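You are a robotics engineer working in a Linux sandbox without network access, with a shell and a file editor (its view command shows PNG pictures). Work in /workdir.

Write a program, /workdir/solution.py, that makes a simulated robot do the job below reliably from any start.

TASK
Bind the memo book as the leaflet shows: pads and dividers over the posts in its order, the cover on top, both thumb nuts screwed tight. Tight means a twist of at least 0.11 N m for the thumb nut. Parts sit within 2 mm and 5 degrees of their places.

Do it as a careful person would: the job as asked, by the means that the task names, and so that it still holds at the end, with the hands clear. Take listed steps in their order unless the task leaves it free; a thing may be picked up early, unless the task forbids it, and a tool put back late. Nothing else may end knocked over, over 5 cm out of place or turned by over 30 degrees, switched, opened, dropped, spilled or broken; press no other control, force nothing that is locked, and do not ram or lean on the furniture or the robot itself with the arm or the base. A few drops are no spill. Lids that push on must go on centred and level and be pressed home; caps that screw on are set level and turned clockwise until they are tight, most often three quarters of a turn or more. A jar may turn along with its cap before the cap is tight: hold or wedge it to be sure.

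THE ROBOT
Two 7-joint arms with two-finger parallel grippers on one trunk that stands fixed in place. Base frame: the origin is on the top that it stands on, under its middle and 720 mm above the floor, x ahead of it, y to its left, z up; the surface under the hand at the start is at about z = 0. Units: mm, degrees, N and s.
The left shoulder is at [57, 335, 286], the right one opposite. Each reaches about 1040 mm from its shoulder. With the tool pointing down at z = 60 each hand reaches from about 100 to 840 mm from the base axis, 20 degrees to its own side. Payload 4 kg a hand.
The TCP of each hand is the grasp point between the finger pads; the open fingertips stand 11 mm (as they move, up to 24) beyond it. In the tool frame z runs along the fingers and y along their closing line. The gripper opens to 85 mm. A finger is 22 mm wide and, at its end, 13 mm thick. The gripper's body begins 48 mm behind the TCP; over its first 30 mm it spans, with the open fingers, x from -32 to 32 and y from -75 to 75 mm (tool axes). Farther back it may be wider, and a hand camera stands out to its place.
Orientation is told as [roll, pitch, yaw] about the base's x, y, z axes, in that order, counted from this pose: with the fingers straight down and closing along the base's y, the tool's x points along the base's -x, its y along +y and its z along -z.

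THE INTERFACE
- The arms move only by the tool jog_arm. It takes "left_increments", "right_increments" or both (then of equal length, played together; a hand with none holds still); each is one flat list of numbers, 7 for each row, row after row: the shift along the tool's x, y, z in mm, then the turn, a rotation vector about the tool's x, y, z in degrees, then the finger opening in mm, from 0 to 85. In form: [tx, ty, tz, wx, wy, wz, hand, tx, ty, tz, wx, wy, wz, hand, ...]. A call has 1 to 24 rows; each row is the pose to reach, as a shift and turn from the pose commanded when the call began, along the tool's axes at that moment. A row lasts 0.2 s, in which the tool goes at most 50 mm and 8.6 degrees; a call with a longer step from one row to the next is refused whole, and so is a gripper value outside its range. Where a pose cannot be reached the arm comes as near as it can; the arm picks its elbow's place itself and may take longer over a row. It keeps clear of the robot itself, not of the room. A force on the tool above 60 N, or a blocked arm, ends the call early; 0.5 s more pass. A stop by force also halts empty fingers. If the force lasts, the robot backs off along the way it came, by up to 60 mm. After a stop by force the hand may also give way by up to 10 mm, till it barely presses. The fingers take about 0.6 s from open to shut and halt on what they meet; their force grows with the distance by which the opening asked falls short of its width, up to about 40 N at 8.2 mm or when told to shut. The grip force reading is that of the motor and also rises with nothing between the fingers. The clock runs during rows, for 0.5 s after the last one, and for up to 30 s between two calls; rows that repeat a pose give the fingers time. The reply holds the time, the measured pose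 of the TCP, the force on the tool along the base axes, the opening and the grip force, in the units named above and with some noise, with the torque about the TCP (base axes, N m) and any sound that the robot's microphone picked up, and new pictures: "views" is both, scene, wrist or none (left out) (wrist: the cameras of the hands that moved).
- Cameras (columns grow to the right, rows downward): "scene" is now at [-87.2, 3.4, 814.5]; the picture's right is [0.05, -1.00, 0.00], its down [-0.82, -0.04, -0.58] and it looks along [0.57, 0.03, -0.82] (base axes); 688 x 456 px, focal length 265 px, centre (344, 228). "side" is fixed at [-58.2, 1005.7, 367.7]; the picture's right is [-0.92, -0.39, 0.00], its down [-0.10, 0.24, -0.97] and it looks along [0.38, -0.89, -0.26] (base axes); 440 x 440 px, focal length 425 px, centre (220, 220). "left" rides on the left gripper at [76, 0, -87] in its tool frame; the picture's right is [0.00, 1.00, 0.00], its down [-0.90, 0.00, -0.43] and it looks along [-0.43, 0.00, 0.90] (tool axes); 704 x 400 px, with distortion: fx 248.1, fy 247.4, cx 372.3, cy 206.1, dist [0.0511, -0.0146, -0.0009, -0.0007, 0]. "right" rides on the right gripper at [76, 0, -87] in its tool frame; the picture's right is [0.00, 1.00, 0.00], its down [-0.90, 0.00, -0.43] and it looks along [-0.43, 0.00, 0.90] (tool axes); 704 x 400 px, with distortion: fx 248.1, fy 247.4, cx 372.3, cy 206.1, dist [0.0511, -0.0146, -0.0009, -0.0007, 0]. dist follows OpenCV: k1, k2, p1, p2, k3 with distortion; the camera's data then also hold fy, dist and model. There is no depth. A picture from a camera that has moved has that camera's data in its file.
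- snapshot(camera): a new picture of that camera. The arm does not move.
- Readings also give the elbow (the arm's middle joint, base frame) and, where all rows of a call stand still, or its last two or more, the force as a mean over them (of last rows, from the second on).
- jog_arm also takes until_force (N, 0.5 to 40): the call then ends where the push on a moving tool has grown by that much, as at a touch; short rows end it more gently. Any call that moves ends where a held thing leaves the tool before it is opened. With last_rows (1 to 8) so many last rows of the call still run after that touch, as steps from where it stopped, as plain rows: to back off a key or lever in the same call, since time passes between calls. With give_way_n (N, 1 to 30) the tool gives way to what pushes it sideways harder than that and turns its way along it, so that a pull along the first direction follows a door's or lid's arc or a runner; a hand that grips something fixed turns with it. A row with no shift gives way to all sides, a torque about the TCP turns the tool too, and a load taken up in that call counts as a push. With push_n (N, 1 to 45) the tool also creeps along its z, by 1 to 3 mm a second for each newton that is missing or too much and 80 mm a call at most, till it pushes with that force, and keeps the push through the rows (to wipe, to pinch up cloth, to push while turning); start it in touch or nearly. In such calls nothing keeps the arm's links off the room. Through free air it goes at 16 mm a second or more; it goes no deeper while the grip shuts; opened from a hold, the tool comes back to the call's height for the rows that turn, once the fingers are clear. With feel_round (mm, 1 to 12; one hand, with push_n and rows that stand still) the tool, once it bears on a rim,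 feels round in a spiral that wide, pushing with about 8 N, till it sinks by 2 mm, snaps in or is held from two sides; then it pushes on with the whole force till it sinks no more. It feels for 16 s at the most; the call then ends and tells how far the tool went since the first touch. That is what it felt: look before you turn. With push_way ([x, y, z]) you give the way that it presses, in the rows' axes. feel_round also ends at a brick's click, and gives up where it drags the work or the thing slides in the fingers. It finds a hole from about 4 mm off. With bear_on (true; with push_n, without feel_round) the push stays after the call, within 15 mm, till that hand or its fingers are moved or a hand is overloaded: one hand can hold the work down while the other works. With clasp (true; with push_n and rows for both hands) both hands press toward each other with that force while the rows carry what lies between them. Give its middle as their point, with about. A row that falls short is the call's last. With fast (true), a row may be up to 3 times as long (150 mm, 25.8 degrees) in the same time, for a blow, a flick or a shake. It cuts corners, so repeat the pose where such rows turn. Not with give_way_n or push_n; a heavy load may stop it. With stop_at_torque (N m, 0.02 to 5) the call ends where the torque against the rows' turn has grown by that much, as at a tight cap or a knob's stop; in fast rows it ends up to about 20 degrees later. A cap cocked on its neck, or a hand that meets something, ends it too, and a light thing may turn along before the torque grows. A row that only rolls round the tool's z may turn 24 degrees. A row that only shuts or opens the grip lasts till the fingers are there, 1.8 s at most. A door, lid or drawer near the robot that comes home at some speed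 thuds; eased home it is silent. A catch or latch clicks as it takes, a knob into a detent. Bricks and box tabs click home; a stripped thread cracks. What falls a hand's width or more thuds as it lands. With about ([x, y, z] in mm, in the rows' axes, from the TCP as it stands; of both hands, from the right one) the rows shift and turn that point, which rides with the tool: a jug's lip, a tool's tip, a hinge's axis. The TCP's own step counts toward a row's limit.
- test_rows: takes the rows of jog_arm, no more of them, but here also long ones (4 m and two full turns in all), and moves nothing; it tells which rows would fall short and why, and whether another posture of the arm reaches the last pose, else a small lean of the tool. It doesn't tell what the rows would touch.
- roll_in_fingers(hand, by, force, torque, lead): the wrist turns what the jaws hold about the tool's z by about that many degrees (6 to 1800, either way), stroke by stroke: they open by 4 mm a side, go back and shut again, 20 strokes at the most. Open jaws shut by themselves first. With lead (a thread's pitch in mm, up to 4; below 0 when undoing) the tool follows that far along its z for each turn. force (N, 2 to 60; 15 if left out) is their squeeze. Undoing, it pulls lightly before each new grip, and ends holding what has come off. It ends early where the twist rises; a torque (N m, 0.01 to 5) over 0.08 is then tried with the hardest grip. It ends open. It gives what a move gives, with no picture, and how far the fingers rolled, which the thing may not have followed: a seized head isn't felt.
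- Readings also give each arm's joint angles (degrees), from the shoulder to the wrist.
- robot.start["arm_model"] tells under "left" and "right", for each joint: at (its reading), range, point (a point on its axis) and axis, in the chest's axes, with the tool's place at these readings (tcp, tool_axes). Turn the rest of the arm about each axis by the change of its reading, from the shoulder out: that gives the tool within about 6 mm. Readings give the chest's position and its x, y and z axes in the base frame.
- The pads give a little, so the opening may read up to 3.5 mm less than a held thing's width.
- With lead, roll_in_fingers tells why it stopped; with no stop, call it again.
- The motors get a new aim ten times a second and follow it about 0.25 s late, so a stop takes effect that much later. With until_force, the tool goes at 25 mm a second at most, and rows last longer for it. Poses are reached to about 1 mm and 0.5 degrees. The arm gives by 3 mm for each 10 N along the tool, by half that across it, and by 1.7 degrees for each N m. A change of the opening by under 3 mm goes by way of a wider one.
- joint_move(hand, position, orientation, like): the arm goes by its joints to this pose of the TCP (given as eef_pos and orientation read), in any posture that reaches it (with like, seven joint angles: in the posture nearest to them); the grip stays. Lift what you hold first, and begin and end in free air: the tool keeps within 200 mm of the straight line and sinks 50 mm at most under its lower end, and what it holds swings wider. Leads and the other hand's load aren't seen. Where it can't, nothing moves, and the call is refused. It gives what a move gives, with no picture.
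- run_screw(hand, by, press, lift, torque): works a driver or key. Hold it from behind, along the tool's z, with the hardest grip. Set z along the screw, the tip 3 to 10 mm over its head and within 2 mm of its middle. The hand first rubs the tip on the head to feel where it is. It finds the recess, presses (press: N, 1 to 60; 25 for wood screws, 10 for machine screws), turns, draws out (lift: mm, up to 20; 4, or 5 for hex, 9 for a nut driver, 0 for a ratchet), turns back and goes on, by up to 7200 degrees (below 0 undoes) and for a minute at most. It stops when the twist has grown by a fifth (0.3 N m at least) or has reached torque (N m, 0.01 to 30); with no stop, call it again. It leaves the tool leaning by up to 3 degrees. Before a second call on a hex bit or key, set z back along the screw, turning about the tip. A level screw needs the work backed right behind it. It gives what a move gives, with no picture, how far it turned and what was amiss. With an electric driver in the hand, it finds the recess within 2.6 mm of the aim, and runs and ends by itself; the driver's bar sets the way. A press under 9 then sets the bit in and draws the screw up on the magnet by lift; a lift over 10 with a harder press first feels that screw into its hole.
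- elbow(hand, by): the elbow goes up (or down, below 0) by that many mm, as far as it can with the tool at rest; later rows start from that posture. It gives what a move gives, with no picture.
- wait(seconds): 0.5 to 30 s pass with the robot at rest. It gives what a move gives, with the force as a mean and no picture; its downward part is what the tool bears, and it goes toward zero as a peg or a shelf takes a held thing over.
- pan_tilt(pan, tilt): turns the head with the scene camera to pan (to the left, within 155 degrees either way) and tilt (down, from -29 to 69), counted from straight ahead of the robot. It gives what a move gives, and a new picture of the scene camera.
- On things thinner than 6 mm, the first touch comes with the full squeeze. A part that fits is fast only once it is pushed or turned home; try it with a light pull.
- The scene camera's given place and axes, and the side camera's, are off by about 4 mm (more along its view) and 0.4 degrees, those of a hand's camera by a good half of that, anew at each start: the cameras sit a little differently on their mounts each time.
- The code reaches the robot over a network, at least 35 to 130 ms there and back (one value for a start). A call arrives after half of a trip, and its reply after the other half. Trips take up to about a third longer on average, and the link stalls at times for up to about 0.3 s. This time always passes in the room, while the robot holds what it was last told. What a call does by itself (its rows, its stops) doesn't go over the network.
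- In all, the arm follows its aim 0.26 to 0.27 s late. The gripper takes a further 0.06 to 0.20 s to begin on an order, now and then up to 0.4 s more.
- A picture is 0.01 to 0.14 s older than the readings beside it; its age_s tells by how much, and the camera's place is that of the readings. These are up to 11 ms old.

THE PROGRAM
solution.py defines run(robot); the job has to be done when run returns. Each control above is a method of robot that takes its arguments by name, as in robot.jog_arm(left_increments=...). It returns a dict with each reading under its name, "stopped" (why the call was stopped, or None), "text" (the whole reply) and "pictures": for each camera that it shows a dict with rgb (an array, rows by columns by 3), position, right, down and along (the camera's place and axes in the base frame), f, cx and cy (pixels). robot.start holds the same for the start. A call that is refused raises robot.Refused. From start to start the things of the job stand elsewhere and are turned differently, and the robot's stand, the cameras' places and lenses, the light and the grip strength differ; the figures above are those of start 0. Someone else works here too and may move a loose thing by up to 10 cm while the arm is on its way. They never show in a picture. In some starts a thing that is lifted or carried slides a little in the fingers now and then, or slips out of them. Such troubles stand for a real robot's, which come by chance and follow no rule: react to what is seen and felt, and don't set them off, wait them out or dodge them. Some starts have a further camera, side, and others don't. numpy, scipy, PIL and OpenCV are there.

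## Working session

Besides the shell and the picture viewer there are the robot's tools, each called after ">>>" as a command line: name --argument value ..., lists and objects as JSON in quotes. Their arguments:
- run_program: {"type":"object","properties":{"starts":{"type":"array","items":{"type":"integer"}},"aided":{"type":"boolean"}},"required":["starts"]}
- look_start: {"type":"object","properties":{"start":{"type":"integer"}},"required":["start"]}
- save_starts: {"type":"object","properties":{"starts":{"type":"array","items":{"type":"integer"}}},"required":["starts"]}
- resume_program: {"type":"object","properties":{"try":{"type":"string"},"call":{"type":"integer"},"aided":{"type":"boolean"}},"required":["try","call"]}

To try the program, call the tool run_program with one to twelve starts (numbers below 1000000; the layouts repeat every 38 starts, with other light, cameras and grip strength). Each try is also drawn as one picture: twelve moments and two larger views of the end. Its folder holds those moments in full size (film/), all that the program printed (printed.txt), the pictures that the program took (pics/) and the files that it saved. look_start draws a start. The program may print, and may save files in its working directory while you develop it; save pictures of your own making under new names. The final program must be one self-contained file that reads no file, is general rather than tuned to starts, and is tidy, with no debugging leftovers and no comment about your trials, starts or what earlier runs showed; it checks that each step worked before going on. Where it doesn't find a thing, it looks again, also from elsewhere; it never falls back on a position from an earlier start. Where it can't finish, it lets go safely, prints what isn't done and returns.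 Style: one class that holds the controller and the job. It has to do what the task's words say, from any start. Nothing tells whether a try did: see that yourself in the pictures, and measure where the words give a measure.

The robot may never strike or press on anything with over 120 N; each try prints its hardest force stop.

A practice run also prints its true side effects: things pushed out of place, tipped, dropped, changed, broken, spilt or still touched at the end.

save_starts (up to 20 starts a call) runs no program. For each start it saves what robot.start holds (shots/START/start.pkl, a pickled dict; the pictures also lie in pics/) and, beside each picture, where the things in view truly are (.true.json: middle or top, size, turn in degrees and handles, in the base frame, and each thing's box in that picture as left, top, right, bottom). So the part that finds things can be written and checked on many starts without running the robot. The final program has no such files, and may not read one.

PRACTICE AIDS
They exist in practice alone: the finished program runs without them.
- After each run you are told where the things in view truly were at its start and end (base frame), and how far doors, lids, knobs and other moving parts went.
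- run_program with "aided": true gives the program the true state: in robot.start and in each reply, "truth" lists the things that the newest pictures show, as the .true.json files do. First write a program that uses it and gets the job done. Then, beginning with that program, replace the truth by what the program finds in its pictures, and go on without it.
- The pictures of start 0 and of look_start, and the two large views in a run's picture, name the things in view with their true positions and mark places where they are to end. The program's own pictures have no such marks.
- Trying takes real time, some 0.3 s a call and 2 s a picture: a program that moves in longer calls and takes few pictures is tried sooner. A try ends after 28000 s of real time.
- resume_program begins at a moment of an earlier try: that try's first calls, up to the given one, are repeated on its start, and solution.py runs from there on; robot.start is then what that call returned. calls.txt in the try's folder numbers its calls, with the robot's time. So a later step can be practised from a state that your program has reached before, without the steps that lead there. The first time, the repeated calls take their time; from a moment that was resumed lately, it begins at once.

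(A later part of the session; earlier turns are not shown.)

View /workdir/v/sc18.png

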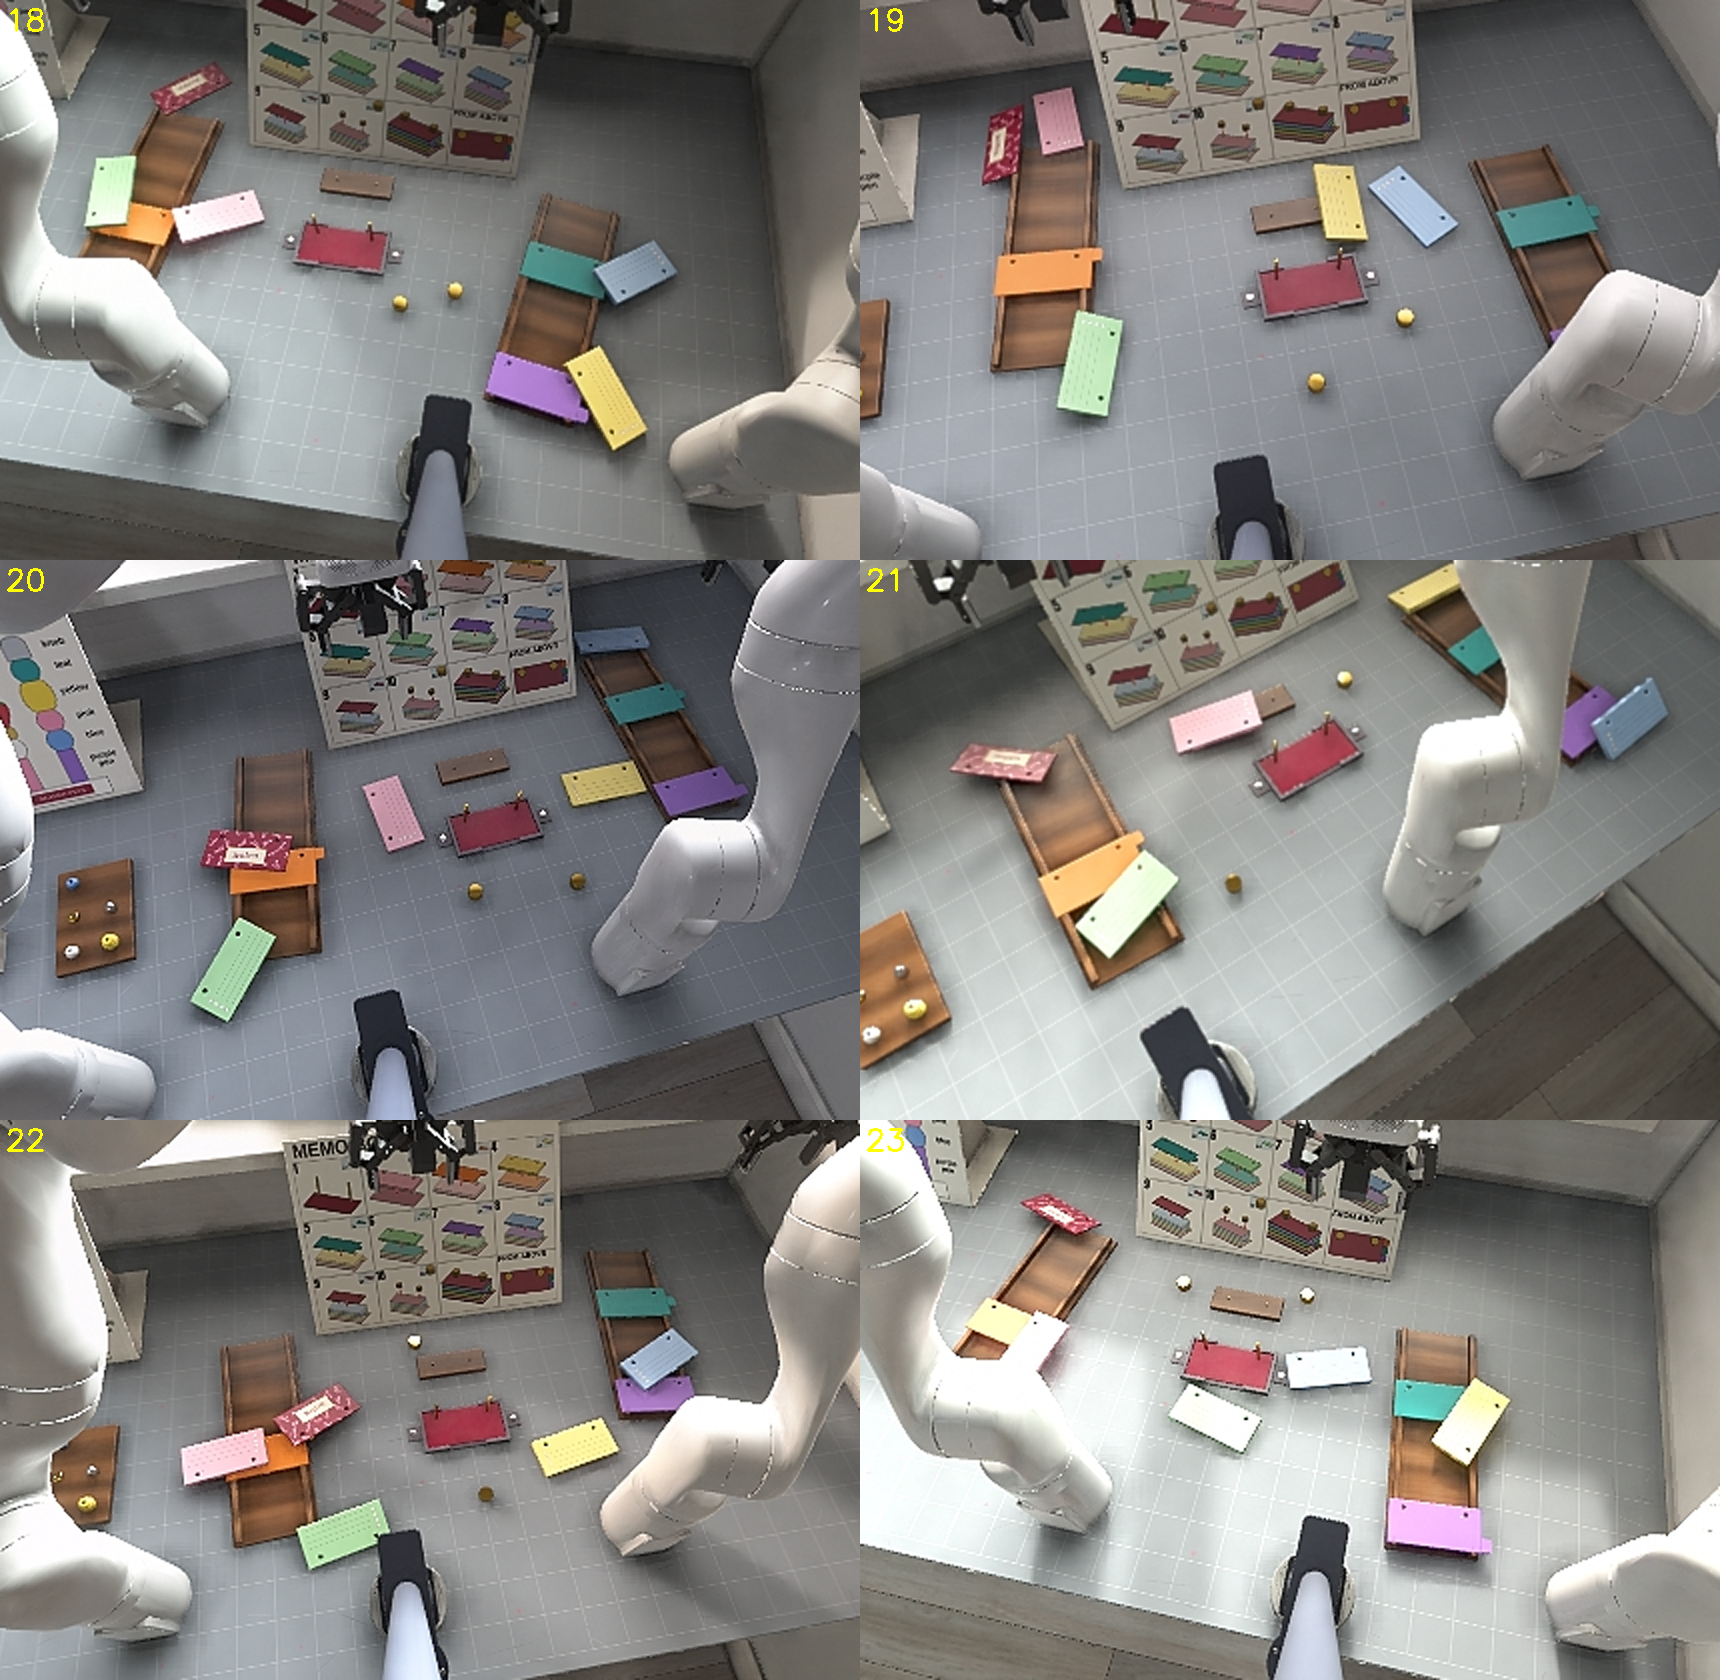

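View /workdir/v/sc24.png

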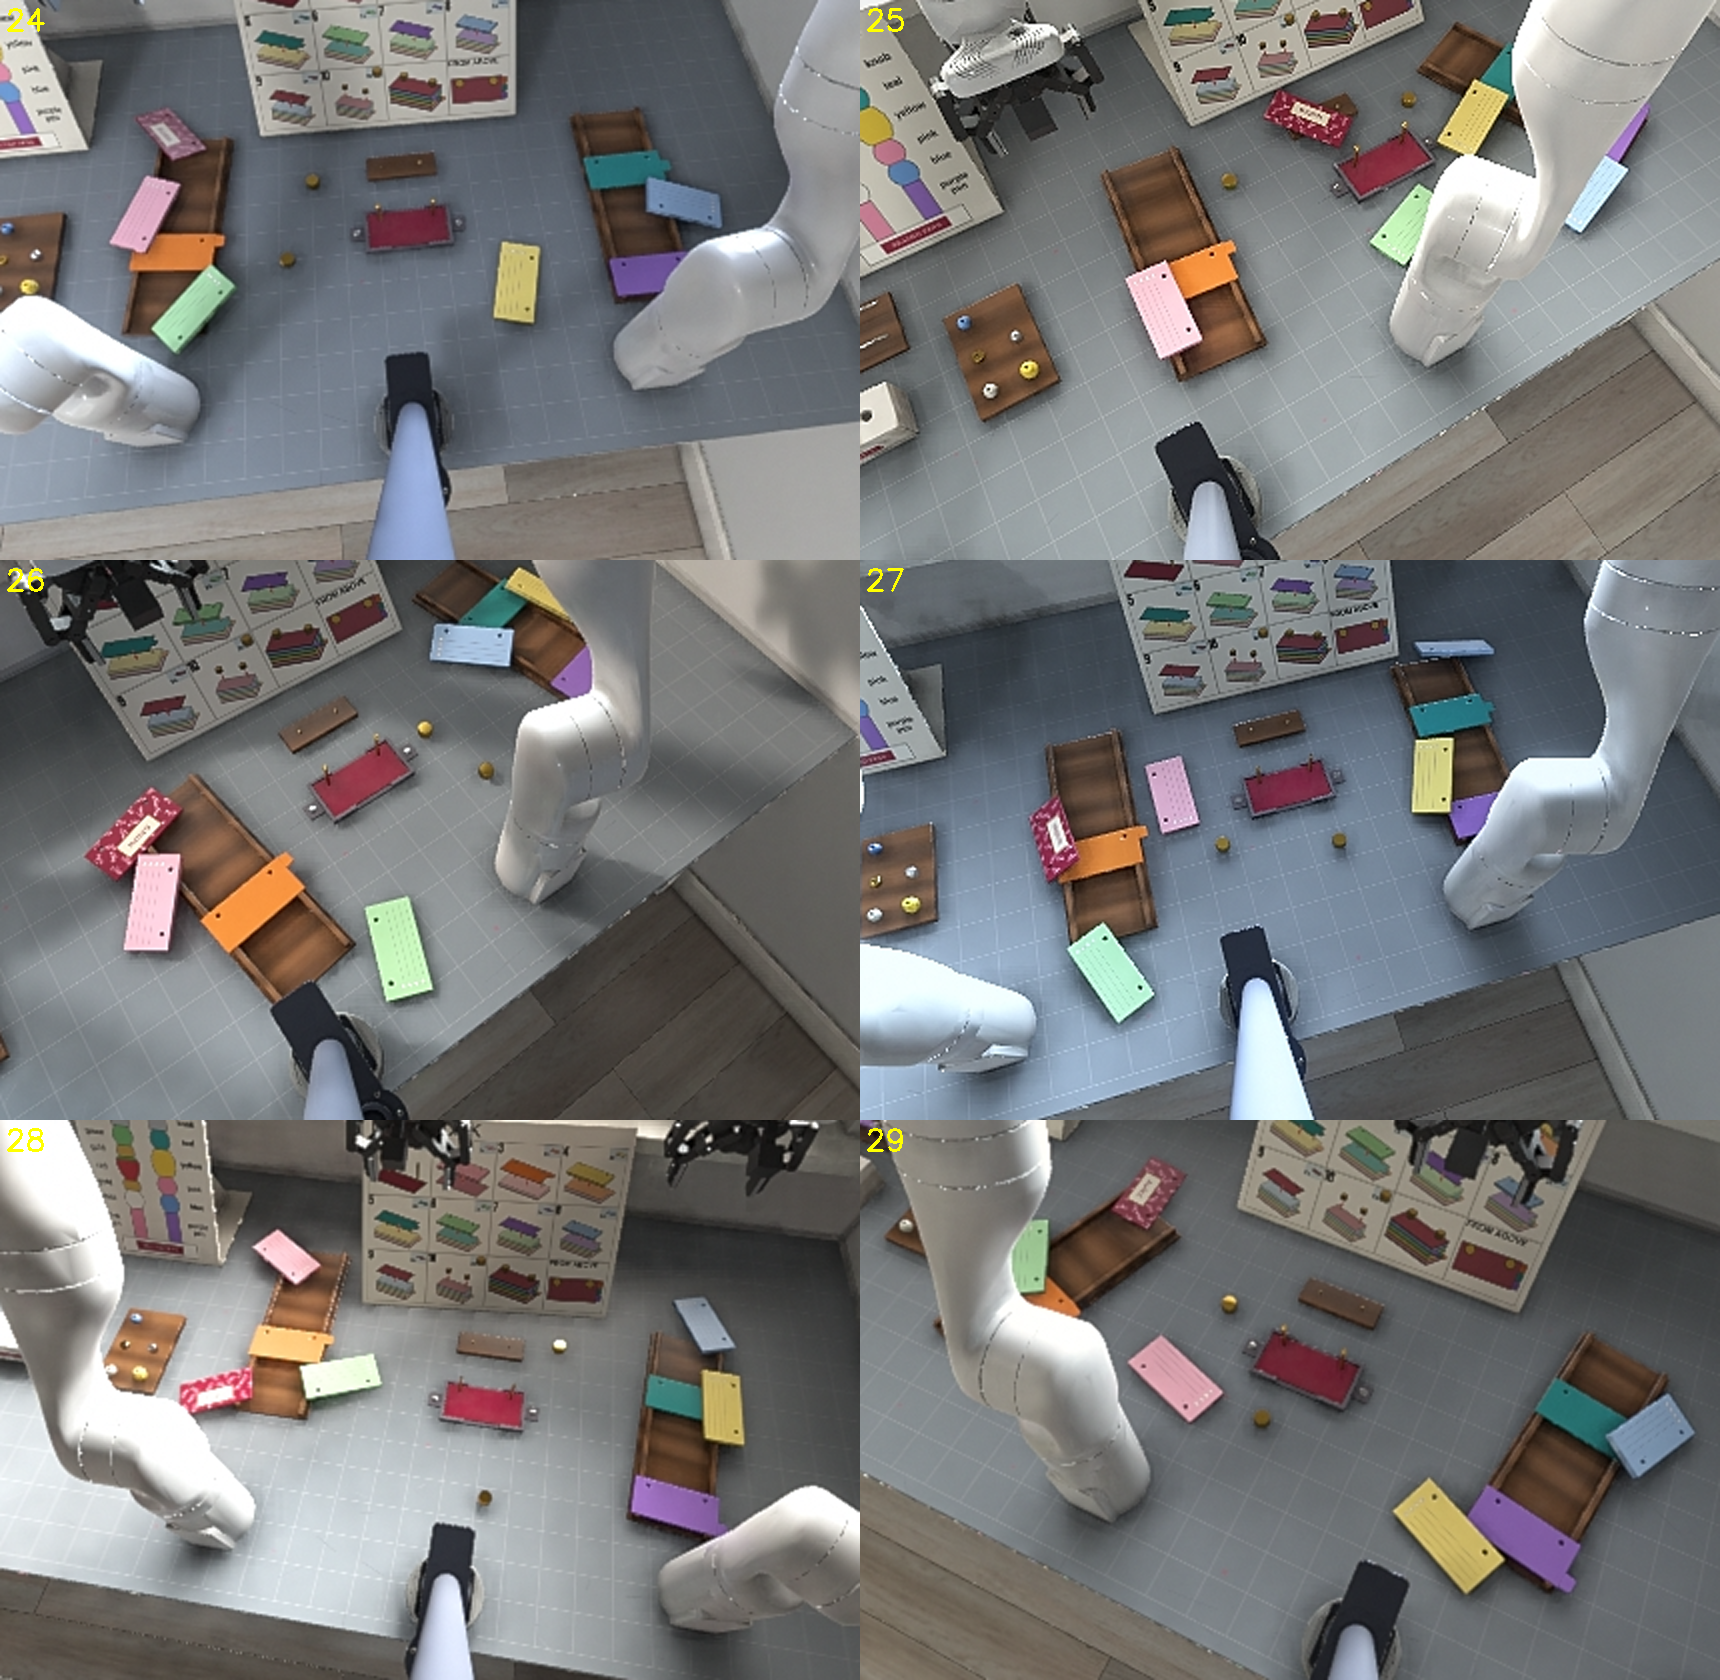

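View /workdir/v/sc30.png

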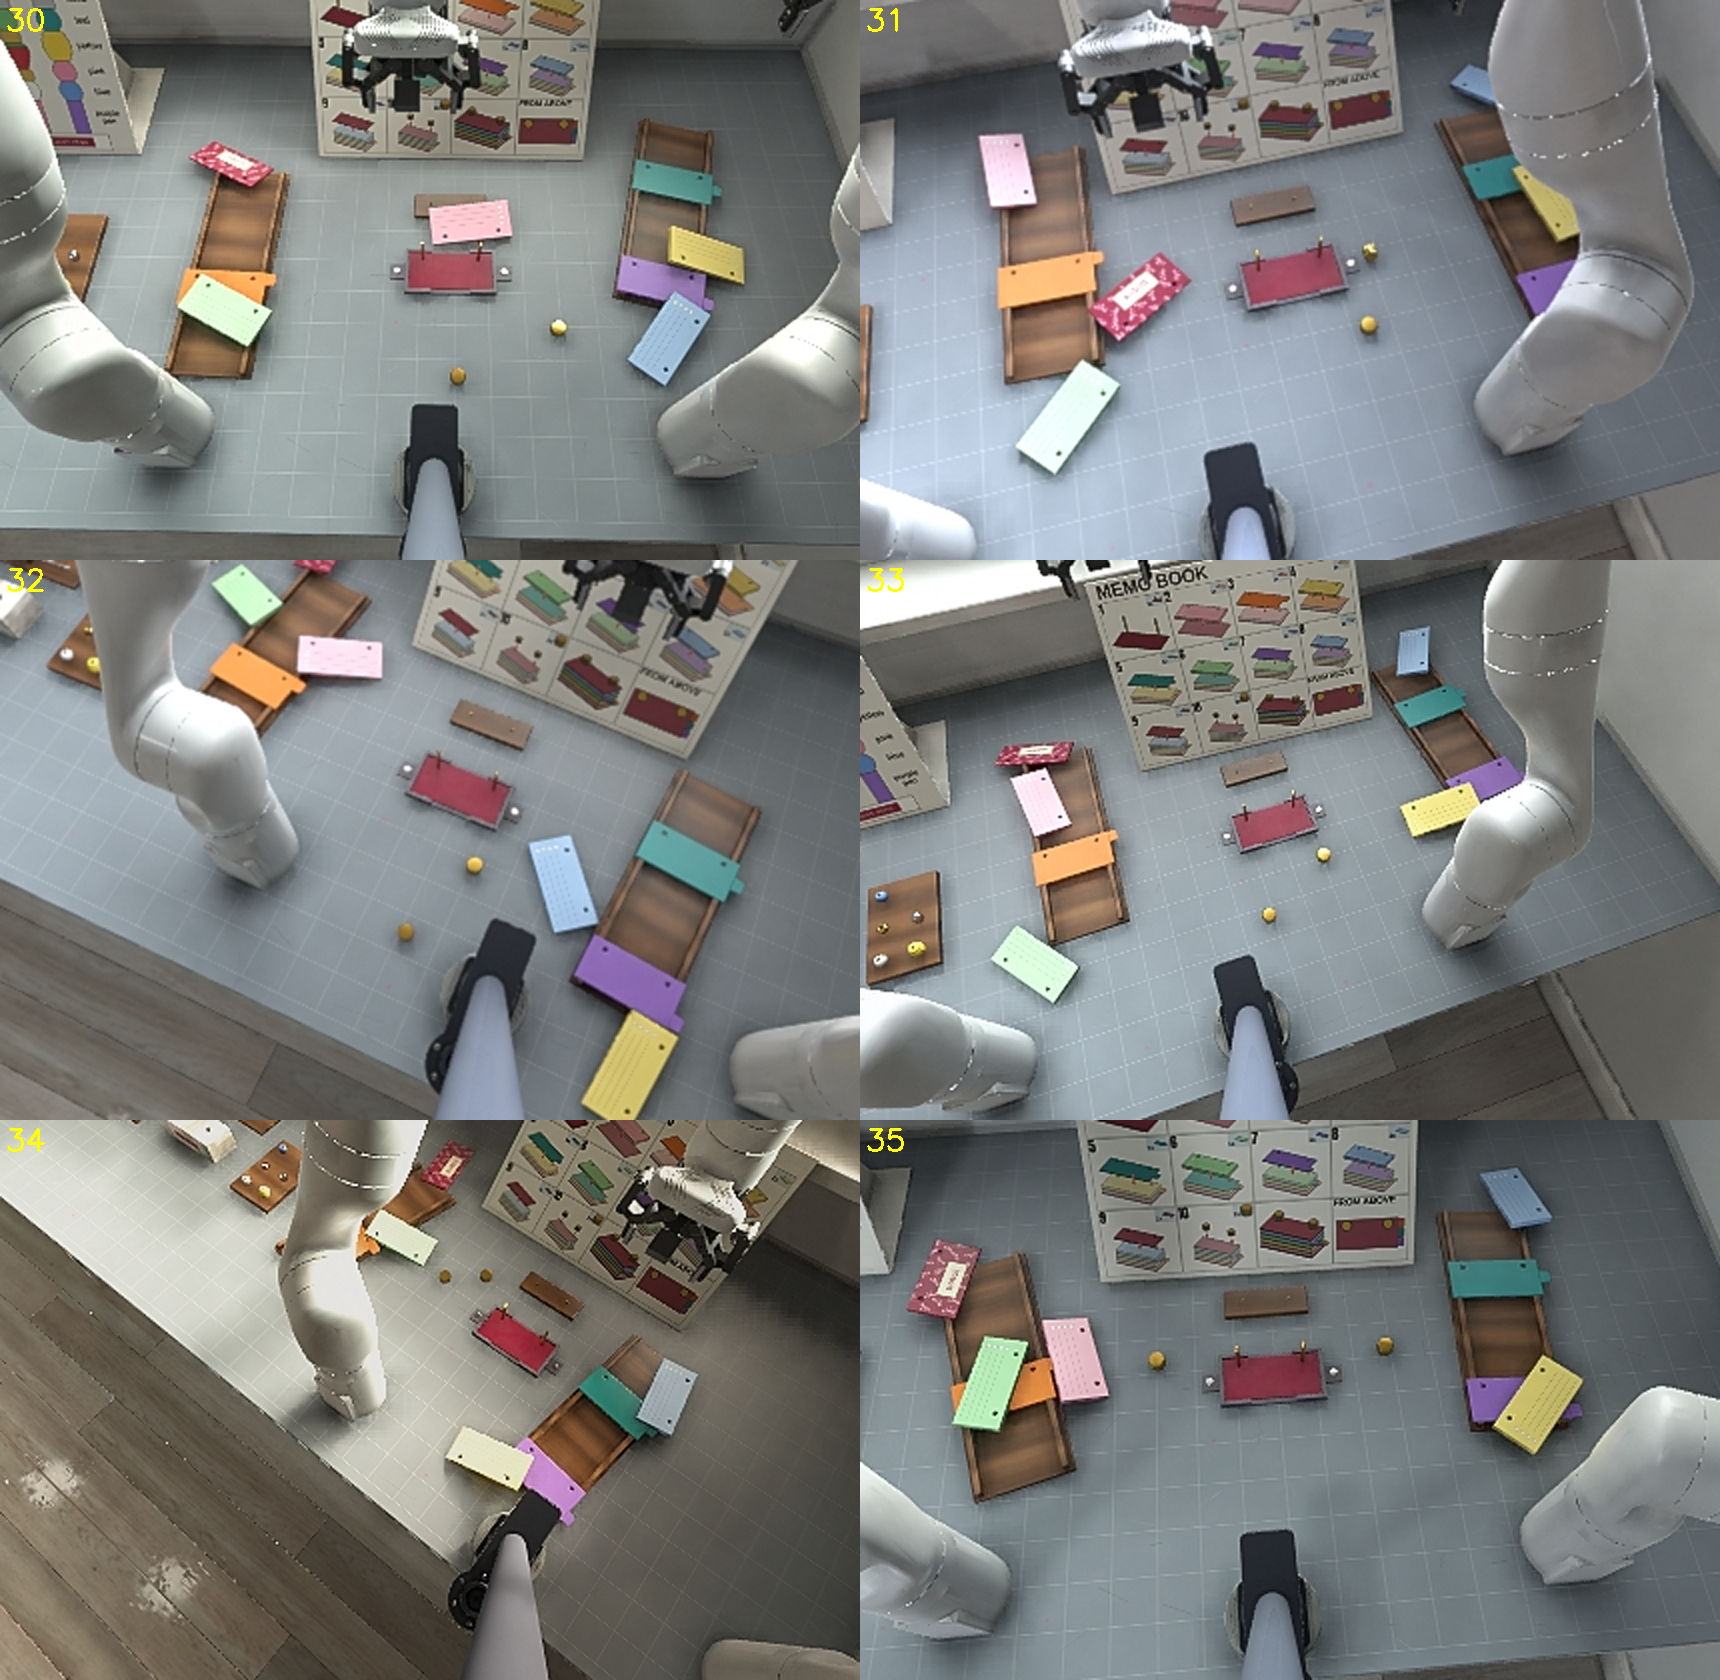

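```bash
cd /workdir; cat > dev/xbase.py <<'EOF'
import numpy as np, pickle, os, sys, time
from scipy.spatial.transform import Rotation as Rot
R0=np.diag([-1.,1,-1])
def rpy(r,p,y): return Rot.from_euler('xyz',[r,p,y],degrees=True).as_matrix()@R0
class X:
    def __init__(s,robot):
        s.r=robot; s.last=robot.start; s.log=[]; s.grip={h:min(85,robot.start[h+'_gripper_width']) for h in('left','right')}
    def pose(s,h): return np.array(s.last[h+'_eef_pos']),rpy(*s.last[h+'_orientation'])
    def do(s,name,tag='',quiet=False,**k):
        r=getattr(s.r,name)(**k)
        if 'left_eef_pos' in r:
            s.last=r
        s.log.append((name,tag,k,r))
        if not quiet:
            h=k.get('hand') or ('left' if 'left_increments' in k else 'right')
            if h+'_eef_pos' in r:
                print(name,tag,'t',r['t'],r[h+'_eef_pos'],r[h+'_orientation'],'F',r[h+'_ft_force'],'T',r[h+'_ft_torque'],'w',r[h+'_gripper_width'],r[h+'_gripper_force'],'q',r[h+'_joint angles'],'stop',r['stopped'])
            else: print(name,tag,r['text'])
        return r
    def go(s,h,p,R=None,grip=None,step=40,astep=7,hold=1,tag='',**k):
        p0,Ra=s.pose(h)
        if R is None: R=Ra
        if grip is not None: s.grip[h]=grip
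        d=Ra.T@(np.array(p,float)-p0); w=Rot.from_matrix(Ra.T@R).as_rotvec(degrees=True)
        n=int(max(1,np.ceil(np.linalg.norm(d)/step),np.ceil(np.linalg.norm(w)/astep)))
        if n+hold>24:
            pm=(p0+np.array(p))/2; Rm=Ra@Rot.from_rotvec(w/2,degrees=True).as_matrix()
            s.go(h,pm,Rm,grip,step,astep,0,tag+'~')
            return s.go(h,p,R,grip,step,astep,hold,tag,**k)
        rows=[]
        for i in list(range(1,n+1))+[n]*hold: rows+=[*(d*i/n),*(w*i/n),s.grip[h]]
        return s.do('jog_arm',tag,**{h+'_increments':[float(x) for x in rows]},**k)
    def dump(s,name='log.pkl'): pickle.dump(s.log,open(name,'wb'))
EOF
cat > dev/x1.py <<'EOF'
def run(robot):
    print(os.getcwd(), os.path.exists('/workdir/dev'), [a for a in dir(robot) if not a.startswith('_')])
    x=X(robot); h='left'
    try:
        x.go(h,[400,200,250],rpy(0,0,0))
        x.go(h,[330,80,120],rpy(0,0,0),views='wrist',tag='bc0')
        r=x.go(h,[290,80,100],rpy(0,0,90),views='wrist',tag='bc90')
        print(r['text'])
        x.go(h,[290,80,85],rpy(0,0,90),views='wrist',grip=56,hold=4,tag='bc90low')
        x.go(h,[290,80,100],rpy(0,0,180),views='wrist',grip=20,tag='bc180')
        x.go(h,[290,80,100],rpy(0,0,270),views='wrist',grip=0,tag='bc270')
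        x.go(h,[290,80,100],rpy(0,0,135),grip=85)
        x.go(h,[400,179,60],rpy(0,0,0),views='wrist',tag='nut')
        x.go(h,[400,179,150],rpy(0,0,0))
        x.go(h,[440,390,110],rpy(0,0,0),views='wrist',tag='pink')
        x.go(h,[380,200,220],rpy(0,0,0))
        x.go(h,[400,60,230],rpy(0,-20,0),views='wrist',tag='leaf')
        r=x.do('test_rows',left_increments=[0,0,0,0,0,90,85, 900,0,0,0,0,0,85]); print(r)
        r=x.do('pan_tilt',pan=0,tilt=45); print(r['text'])
    finally: x.dump()
EOF
cat dev/xbase.py dev/x1.py > solution.py
```

```text
(no output)
```

>>> run_program --starts '[0]' --aided true

```text
start 0: the program ran to its end; ended at 34 s after 14 calls; force stops 0; side effects: none; picture: runs/003_start0/film.png
truly, at the start (base frame, mm): punched note pad middle [440.0, 332.0, 23.0], turned -179.0 degrees; tab divider middle [366.0, 386.0, 19.0], turned -85.0 degrees; punched note pad middle [330.0, -238.0, 20.0], turned 175.0 degrees; tab divider middle [383.0, -243.0, 19.0], turned -90.0 degrees; punched note pad middle [195.0, 306.0, 4.0], turned -45.0 degrees; tab divider middle [209.0, -242.0, 19.0], turned -90.0 degrees; punched note pad middle [499.0, -284.0, 22.0], turned -144.0 degrees; front cover middle [491.0, 471.0, 13.0], turned -176.0 degrees; thumb nut middle [221.0, -42.0, 8.0], turned 26.0 degrees; thumb nut middle [413.0, 179.0, 8.0], turned 20.0 degrees; page rest middle [409.0, 396.0, 9.0], turned -86.0 degrees; leaflet middle [604.0, 53.0, 118.0], turned -89.0 degrees; nut board middle [400.0, 80.0, 8.0], turned -90.0 degrees; page rest middle [339.0, -236.0, 9.0], turned -90.0 degrees; back cover middle [290.0, 80.0, 31.0], turned -90.0 degrees; window handle middle [779.0, 256.0, 607.0], turned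 to 0.0 degrees (shut 0.0, open 90.0)
truly, at the end (base frame, mm): punched note pad middle [440.0, 332.0, 23.0], turned -179.0 degrees; tab divider middle [366.0, 386.0, 19.0], turned -85.0 degrees; punched note pad middle [330.0, -238.0, 20.0], turned 175.0 degrees; tab divider middle [383.0, -243.0, 19.0], turned -90.0 degrees; punched note pad middle [195.0, 306.0, 4.0], turned -45.0 degrees; tab divider middle [209.0, -242.0, 19.0], turned -90.0 degrees; punched note pad middle [499.0, -284.0, 22.0], turned -144.0 degrees; front cover middle [491.0, 471.0, 13.0], turned -176.0 degrees; thumb nut middle [221.0, -42.0, 8.0], turned 26.0 degrees; thumb nut middle [413.0, 179.0, 8.0], turned 20.0 degrees; nut board middle [400.0, 80.0, 8.0], turned -90.0 degrees; back cover middle [290.0, 80.0, 31.0], turned -90.0 degrees; leaflet middle [604.0, 53.0, 118.0], turned -89.0 degrees; page rest middle [339.0, -236.0, 9.0], turned -90.0 degrees; page rest middle [409.0, 396.0, 9.0], turned -86.0 degrees
truly, parts that move: window handle turns from 0 (shut) to 90 (open) degrees: 0 at the start, 0 to 0 on the way, 0 at the end
-243.0, 19.0], 'size': [131.0, 56.0, 2.0], 'yaw': -90.0, 'tilt': 0, 'foot_top_z': [18.0, 20.0]}, {'name': 'punched note pad', 'centre': [195.0, 306.0, 4.0], 'size': [118.0, 56.0, 8.0], 'yaw': -45.0, 'tilt': 0, 'foot_top_z': [0.0, 8.0]}, {'name': 'tab divider', 'centre': [209.0, -242.0, 19.0], 'size': [131.0, 56.0, 2.0], 'yaw': -90.0, 'tilt': 0, 'foot_top_z': [18.0, 20.0]}, {'name': 'punched note pad', 'centre': [499.0, -284.0, 22.0], 'size': [118.0, 56.0, 8.0], 'yaw': -144.0, 'tilt': 0, 'foot_top_z': [18.0, 26.0]}, {'name': 'front cover', 'centre': [491.0, 471.0, 13.0], 'size': [120.0, 58.0, 3.0], 'yaw': -176.0, 'tilt': 24, 'foot_top_z': [0.0,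 26.0]}, {'name': 'thumb nut', 'centre': [221.0, -42.0, 8.0], 'size': [21.0, 21.0, 15.0], 'yaw': 26.0, 'tilt': 0, 'foot_top_z': [0.0, 15.0]}, {'name': 'thumb nut', 'centre': [413.0, 179.0, 8.0], 'size': [21.0, 21.0, 15.0], 'yaw': 20.0, 'tilt': 0, 'foot_top_z': [0.0, 15.0]}, {'name': 'nut board', 'centre': [400.0, 80.0, 8.0], 'size': [110.0, 40.0, 16.0], 'yaw': -90.0, 'tilt': 0, 'foot_top_z': [0.0, 16.0]}, {'name': 'back cover', 'centre': [290.0, 80.0, 31.0], 'size': [120.0, 58.0, 52.0], 'yaw': -90.0, 'tilt': 0, 'foot_top_z': [5.0, 57.0]}, {'name': 'leaflet', 'centre': [604.0, 53.0, 118.0], 'size': [420.0, 235.0, 236.0], 'yaw': -89.0, 'tilt': 0, 'foot_top_z': [0.0, 236.0]}, {'name': 'page rest', 'centre': [339.0, -236.0, 9.0], 'size': [120.0, 330.0, 18.0], 'yaw': -90.0, 'tilt': 0, 'foot_top_z': [0.0, 18.0]}, {'name': 'page rest', 'centre': [409.0, 396.0, 9.0], 'size': [120.0, 330.0, 18.0], 'yaw': -86.0, 'tilt': 0, 'foot_top_z': [0.0, 18.0]}], 'pictures': {}}
pan_tilt  t 33.6 [365.9, -87.4, 335.2] [0.0, 0.0, 0.0] F [0.3, 0.3, 0.0] T [-0.01, -0.02, 0.01] w 85.2 0.0 q [22.8, 12.1, -19.4, 88.3, 4.1, 80.3, 137.5] stop None
t: 33.6
left_eef_pos: [398.8, 57.0, 230.0]
left_orientation: [-0.2, -19.9, -0.1]
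left_ft_force: [0.6, 0.0, -0.1]
left_ft_torque: [0.0, 0.0, 0.02]
left_gripper_width: 84.8
left_gripper_force: 0.0
left_joint angles: [5.2, 23.4, -58.9, 109.0, 46.0, 56.6, 94.3]
left_elbow: [225.1, 325.1, 675.4]
right_eef_pos: [365.9, -87.4, 335.2]
right_orientation: [0.0, 0.0, 0.0]
right_ft_force: [0.3, 0.3, 0.0]
right_ft_torque: [-0.01, -0.02, 0.01]
right_gripper_width: 85.2
right_gripper_force: 0.0
right_joint angles: [22.8, 12.1, -19.4, 88.3, 4.1, 80.3, 137.5]
right_elbow: [143.2, -298.6, 697.8]
chest position: [-0.1, -0.1, 286.0]
chest axes: [[1.0, 0.0, 0.0], [0.0, 1.0, 0.0], [0.0, 0.0, 1.0]]
head pan, tilt: [-0.1, 45.0]
```

```bash
cd /workdir; ls -R runs/003_start0 | head -60; cut -c1-330 runs/003_start0/printed.txt | head -50; cat runs/003_start0/calls.txt | cut -c1-200
```

```text
runs/003_start0:
calls.txt
film
film.png
log.pkl
pics
printed.txt
solution.py

runs/003_start0/film:
00_0s.png
01_7s.png
02_7s.png
03_16s.png
04_16s.png
05_25s.png
06_25s.png
07_31s.png
08_31s.png
09_34s.png
10_34s.png
11_34s.png

runs/003_start0/pics:
000_left.json
000_left.png
000_right.json
000_right.png
000_scene.json
000_scene.png
000_side.json
000_side.png
002_left.json
002_left.png
003_left.json
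003_left.png
005_left.json
005_left.png
006_left.json
006_left.png
007_left.json
007_left.png
010_left.json
010_left.png
013_left.json
013_left.png
016_left.json
016_left.png
018_scene.json
018_scene.png
/workdir/runs/003_start0 True ['Refused', 'start']
jog_arm  t 1.8 [398.9, 200.4, 250.6] [0.1, -0.1, 0.0] F [0.4, 0.6, 0.0] T [0.01, 0.01, 0.01] w 85.2 0.0 q [-31.6, 28.9, -76.1, 103.6, 29.8, 71.4, 127.0] stop None
jog_arm bc0 t 3.6 [330.9, 79.8, 118.6] [0.1, 0.0, 0.0] F [-0.5, 0.2, 0.1] T [0.01, -0.01, -0.02] w 85.2 0.0 q [2.9, 37.5, -58.3, 115.5, 41.8, 51.0, 95.6] stop None
jog_arm bc90 t 7.0 [290.2, 79.6, 101.8] [0.2, 0.1, 90.1] F [0.6, 0.0, 0.3] T [0.0, -0.03, -0.03] w 85.2 0.0 q [22.8, 27.2, -32.0, 122.2, 23.6, 36.7, 18.6] stop None
t: 7.0
left_eef_pos: [290.2, 79.6, 101.8]
left_orientation: [0.2, 0.1, 90.1]
left_ft_force: [0.6, 0.0, 0.3]
left_ft_torque: [0.0, -0.03, -0.03]
left_gripper_width: 85.2
left_gripper_force: 0.0
left_joint angles: [22.8, 27.2, -32.0, 122.2, 23.6, 36.7, 18.6]
left_elbow: [238.3, 263.2, 660.7]
right_eef_pos: [365.9, -87.4, 335.2]
right_orientation: [0.0, 0.0, 0.0]
right_ft_force: [0.1, 0.7, 0.6]
right_ft_torque: [0.01, -0.03, 0.01]
right_gripper_width: 85.2
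right_gripper_force: 0.1
right_joint angles: [22.8, 12.1, -19.4, 88.3, 4.1, 80.3, 137.5]
right_elbow: [143.2, -298.6, 697.8]
left joints allow a turn about the tool's z of: [200.0, -290.0]
chest position: [-0.1, -0.1, 286.0]
chest axes: [[1.0, 0.0, 0.0], [0.0, 1.0, 0.0], [0.0, 0.0, 1.0]]
head pan, tilt: [2.7, 54.9]
jog_arm bc90low t 8.7 [289.9, 79.1, 84.4] [0.2, 0.1, 90.1] F [-0.2, 0.3, -1.0] T [0.0, 0.01, -0.04] w 56.1 0.1 q [24.8, 29.3, -29.9, 123.3, 25.9, 33.5, 16.5] stop None
jog_arm bc180 t 12.1 [290.1, 80.7, 100.2] [0.2, 0.1, 179.9] F [0.7, 0.4, 0.0] T [0.01, 0.02, 0.0] w 20.4 0.2 q [42.8, 23.4, -5.4, 123.4, 3.7, 33.1, -50.8] stop None
jog_arm bc270 t 15.5 [290.3, 80.5, 99.5] [0.3, 0.2, -90.0] F [-0.6, 0.1, -0.1] T [0.01, 0.0, -0.02] w 0.0 29.2 q [61.8, 23.8, 18.8, 124.0, -12.8, 34.0, -123.9] stop None
jog_arm  t 20.3 [289.5, 80.0, 101.1] [-0.1, -0.1, 135.0] F [0.5, -0.6, -0.4] T [0.0, 0.01, 0.01] w 84.8 0.0 q [33.1, 24.7, -18.6, 122.6, 13.7, 34.7, -16.4] stop None
jog_arm nut t 25.1 [399.9, 178.7, 59.0] [-0.4, 0.3, -0.2] F [0.1, -0.3, 0.4] T [0.03, 0.0, 0.01] w 84.8 0.0 q [-10.9, 43.7, -50.9, 118.2, 50.7, 43.2, 107.7] stop None
jog_arm  t 26.5 [401.3, 178.9, 150.4] [0.2, -0.2, -0.2] F [-0.3, -0.6, 0.2] T [0.0, 0.0, 0.01] w 84.8 0.0 q [-18.6, 35.7, -62.9, 112.3, 38.9, 56.4, 117.0] stop None
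jog_arm pink t 28.7 [435.6, 389.2, 109.1] [0.2, -0.1, 0.2] F [1.3, 0.0, 0.6] T [-0.01, 0.01, -0.01] w 84.8 0.0 q [-49.1, 41.7, -61.0, 114.1, 46.9, 53.1, 143.0] stop None
jog_arm  t 30.7 [381.7, 202.1, 220.7] [-0.1, 0.1, 0.3] F [-0.6, -0.2, 1.1] T [0.0, 0.01, -0.01] w 84.8 0.0 q [-30.7, 27.1, -72.3, 109.8, 28.6, 64.4, 126.9] stop None
jog_arm leaf t 32.3 [398.9, 57.0, 230.0] [-0.2, -19.9, -0.1] F [0.2, -0.4, 0.9] T [0.01, 0.0, 0.01] w 84.8 0.1 q [5.2, 23.5, -58.9, 109.0, 46.0, 56.7, 94.3] stop None
test_rows  left hand would fall short: row 2 (row 2: the arm would meet the robot's body; short by 561.0 mm and 56.0 degrees; another posture of the arm reaches the last pose)
{'stopped': None, 'text': "left hand would fall short: row 2 (row 2: the arm would meet the robot's body; short by 561.0 mm and 56.0 degrees; another posture of the arm reaches the last pose)", 'left hand would fall short': "row 2 (row 2: the arm would meet the robot's body; short by 561.0 mm and 56.0 degrees; another posture of
pan_tilt  t 33.6 [365.9, -87.4, 335.2] [0.0, 0.0, 0.0] F [0.3, 0.3, 0.0] T [-0.01, -0.02, 0.01] w 85.2 0.0 q [22.8, 12.1, -19.4, 88.3, 4.1, 80.3, 137.5] stop None
t: 33.6
left_eef_pos: [398.8, 57.0, 230.0]
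left_orientation: [-0.2, -19.9, -0.1]
left_ft_force: [0.6, 0.0, -0.1]
left_ft_torque: [0.0, 0.0, 0.02]
left_gripper_width: 84.8
left_gripper_force: 0.0
left_joint angles: [5.2, 23.4, -58.9, 109.0, 46.0, 56.6, 94.3]
left_elbow: [225.1, 325.1, 675.4]
right_eef_pos: [365.9, -87.4, 335.2]
right_orientation: [0.0, 0.0, 0.0]
right_ft_force: [0.3, 0.3, 0.0]
right_ft_torque: [-0.01, -0.02, 0.01]
1 1.8 s jog_arm
2 3.6 s jog_arm
3 7.0 s jog_arm
4 8.7 s jog_arm
5 12.1 s jog_arm
6 15.5 s jog_arm
7 20.3 s jog_arm
8 25.1 s jog_arm
9 26.5 s jog_arm
10 28.7 s jog_arm
11 30.7 s jog_arm
12 32.3 s jog_arm
13 32.4 s test_rows
14 33.6 s pan_tilt
```

```bash
cd /workdir/runs/003_start0/pics; python3 -c "
import cv2,numpy as np
n=['002','003','005','006','007','010','013','016']
I=[cv2.imread(f'{k}_left.png') for k in n]
cv2.imwrite('/workdir/v/a.png',np.vstack([np.hstack(I[i:i+2]) for i in range(0,8,2)]))
"
```

```text
(no output)
```

View /workdir/v/a.png

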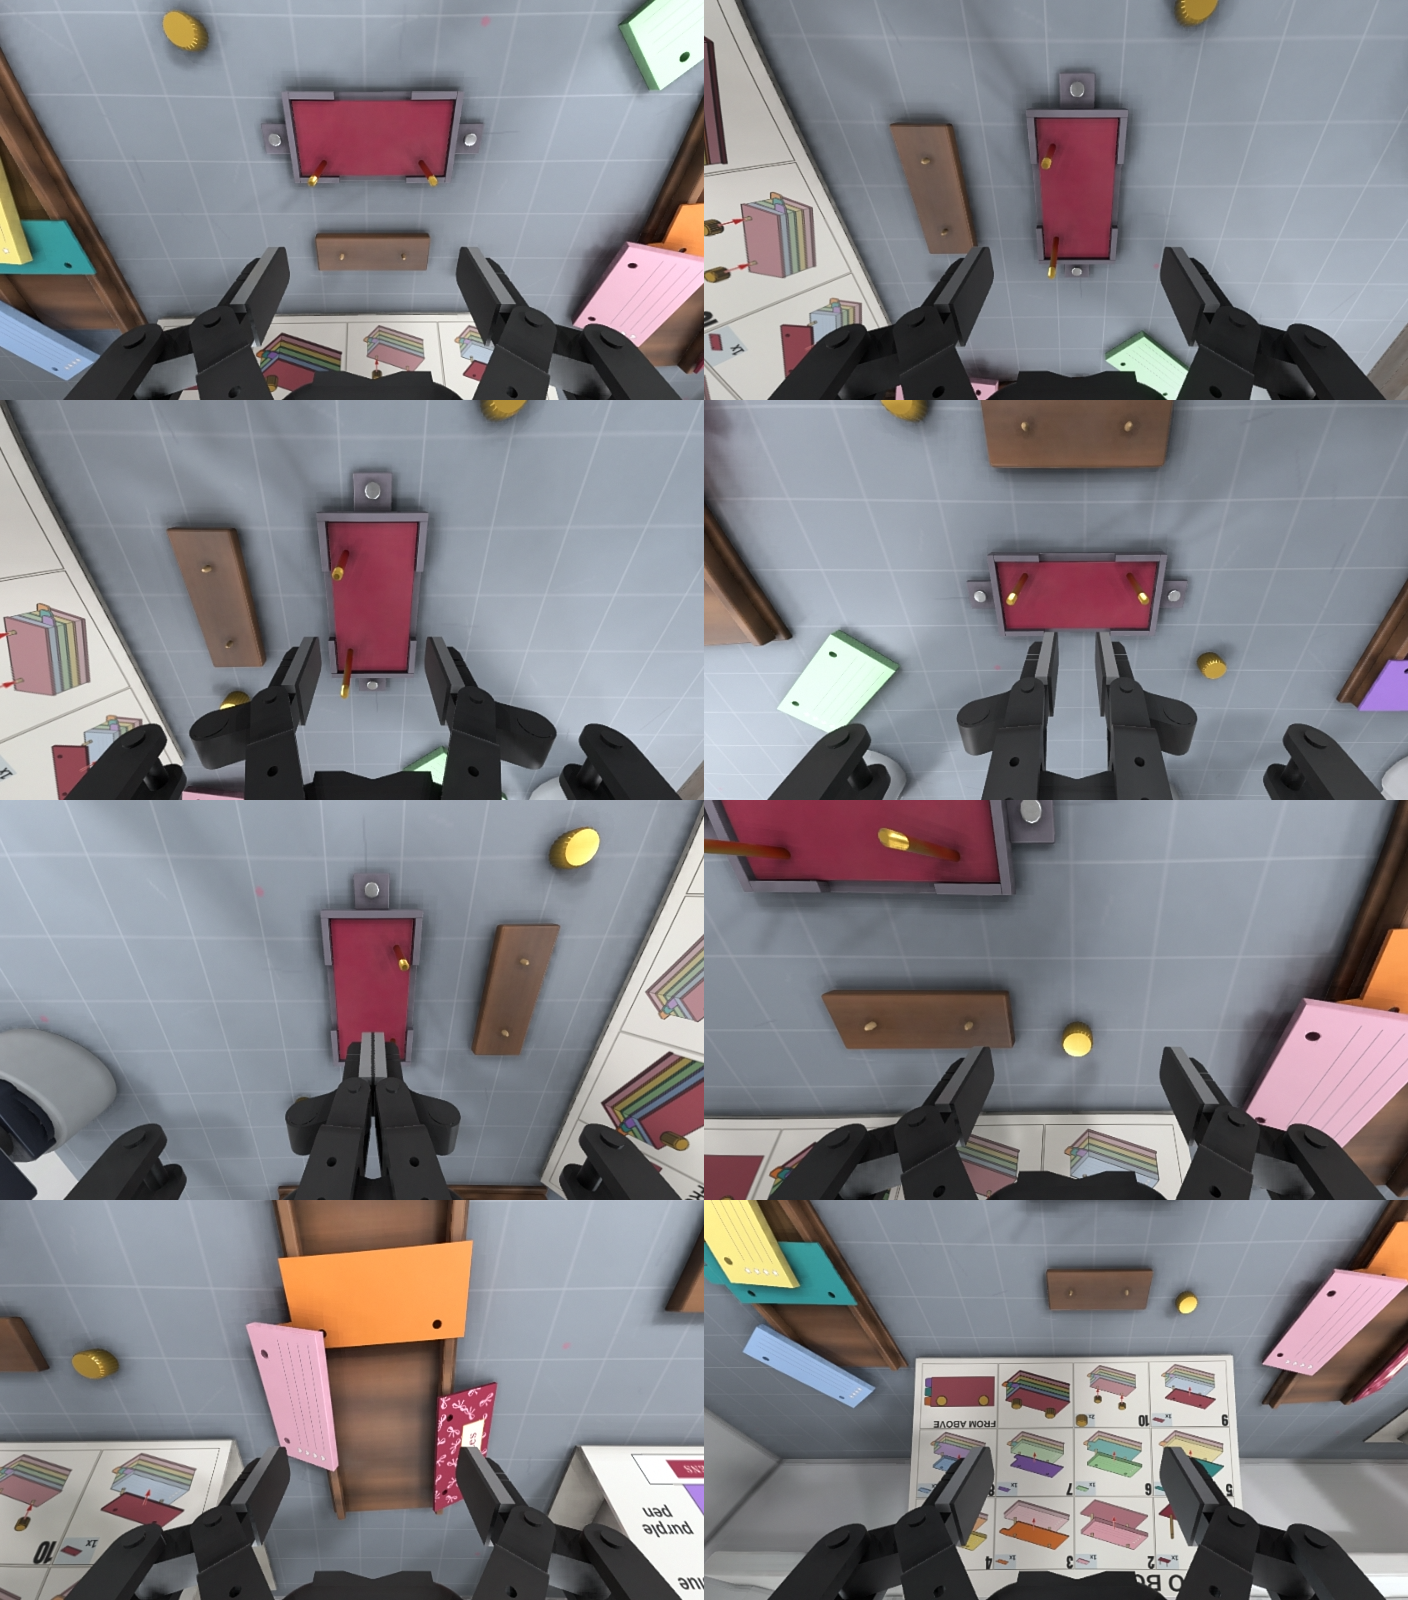

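```bash
cd /workdir/runs/003_start0/pics; python3 -c "
import cv2,numpy as np
def c(n,x,y,w,h,s): 
    return cv2.resize(cv2.imread(f'{n}_left.png')[y:y+h,x:x+w],None,fx=s,fy=s,interpolation=cv2.INTER_CUBIC)
a=np.hstack([c('010',160,10,120,80,6),c('010',320,200,120,80,6)])
b=np.hstack([c('005',300,110,120,80,6),c('005',300,230,120,80,6)])
d=np.hstack([c('013',230,100,120,80,6),c('013',50,120,120,80,6)])
cv2.imwrite('/workdir/v/a.png',np.vstack([a,b,d]))
"
```

```text
(no output)
```

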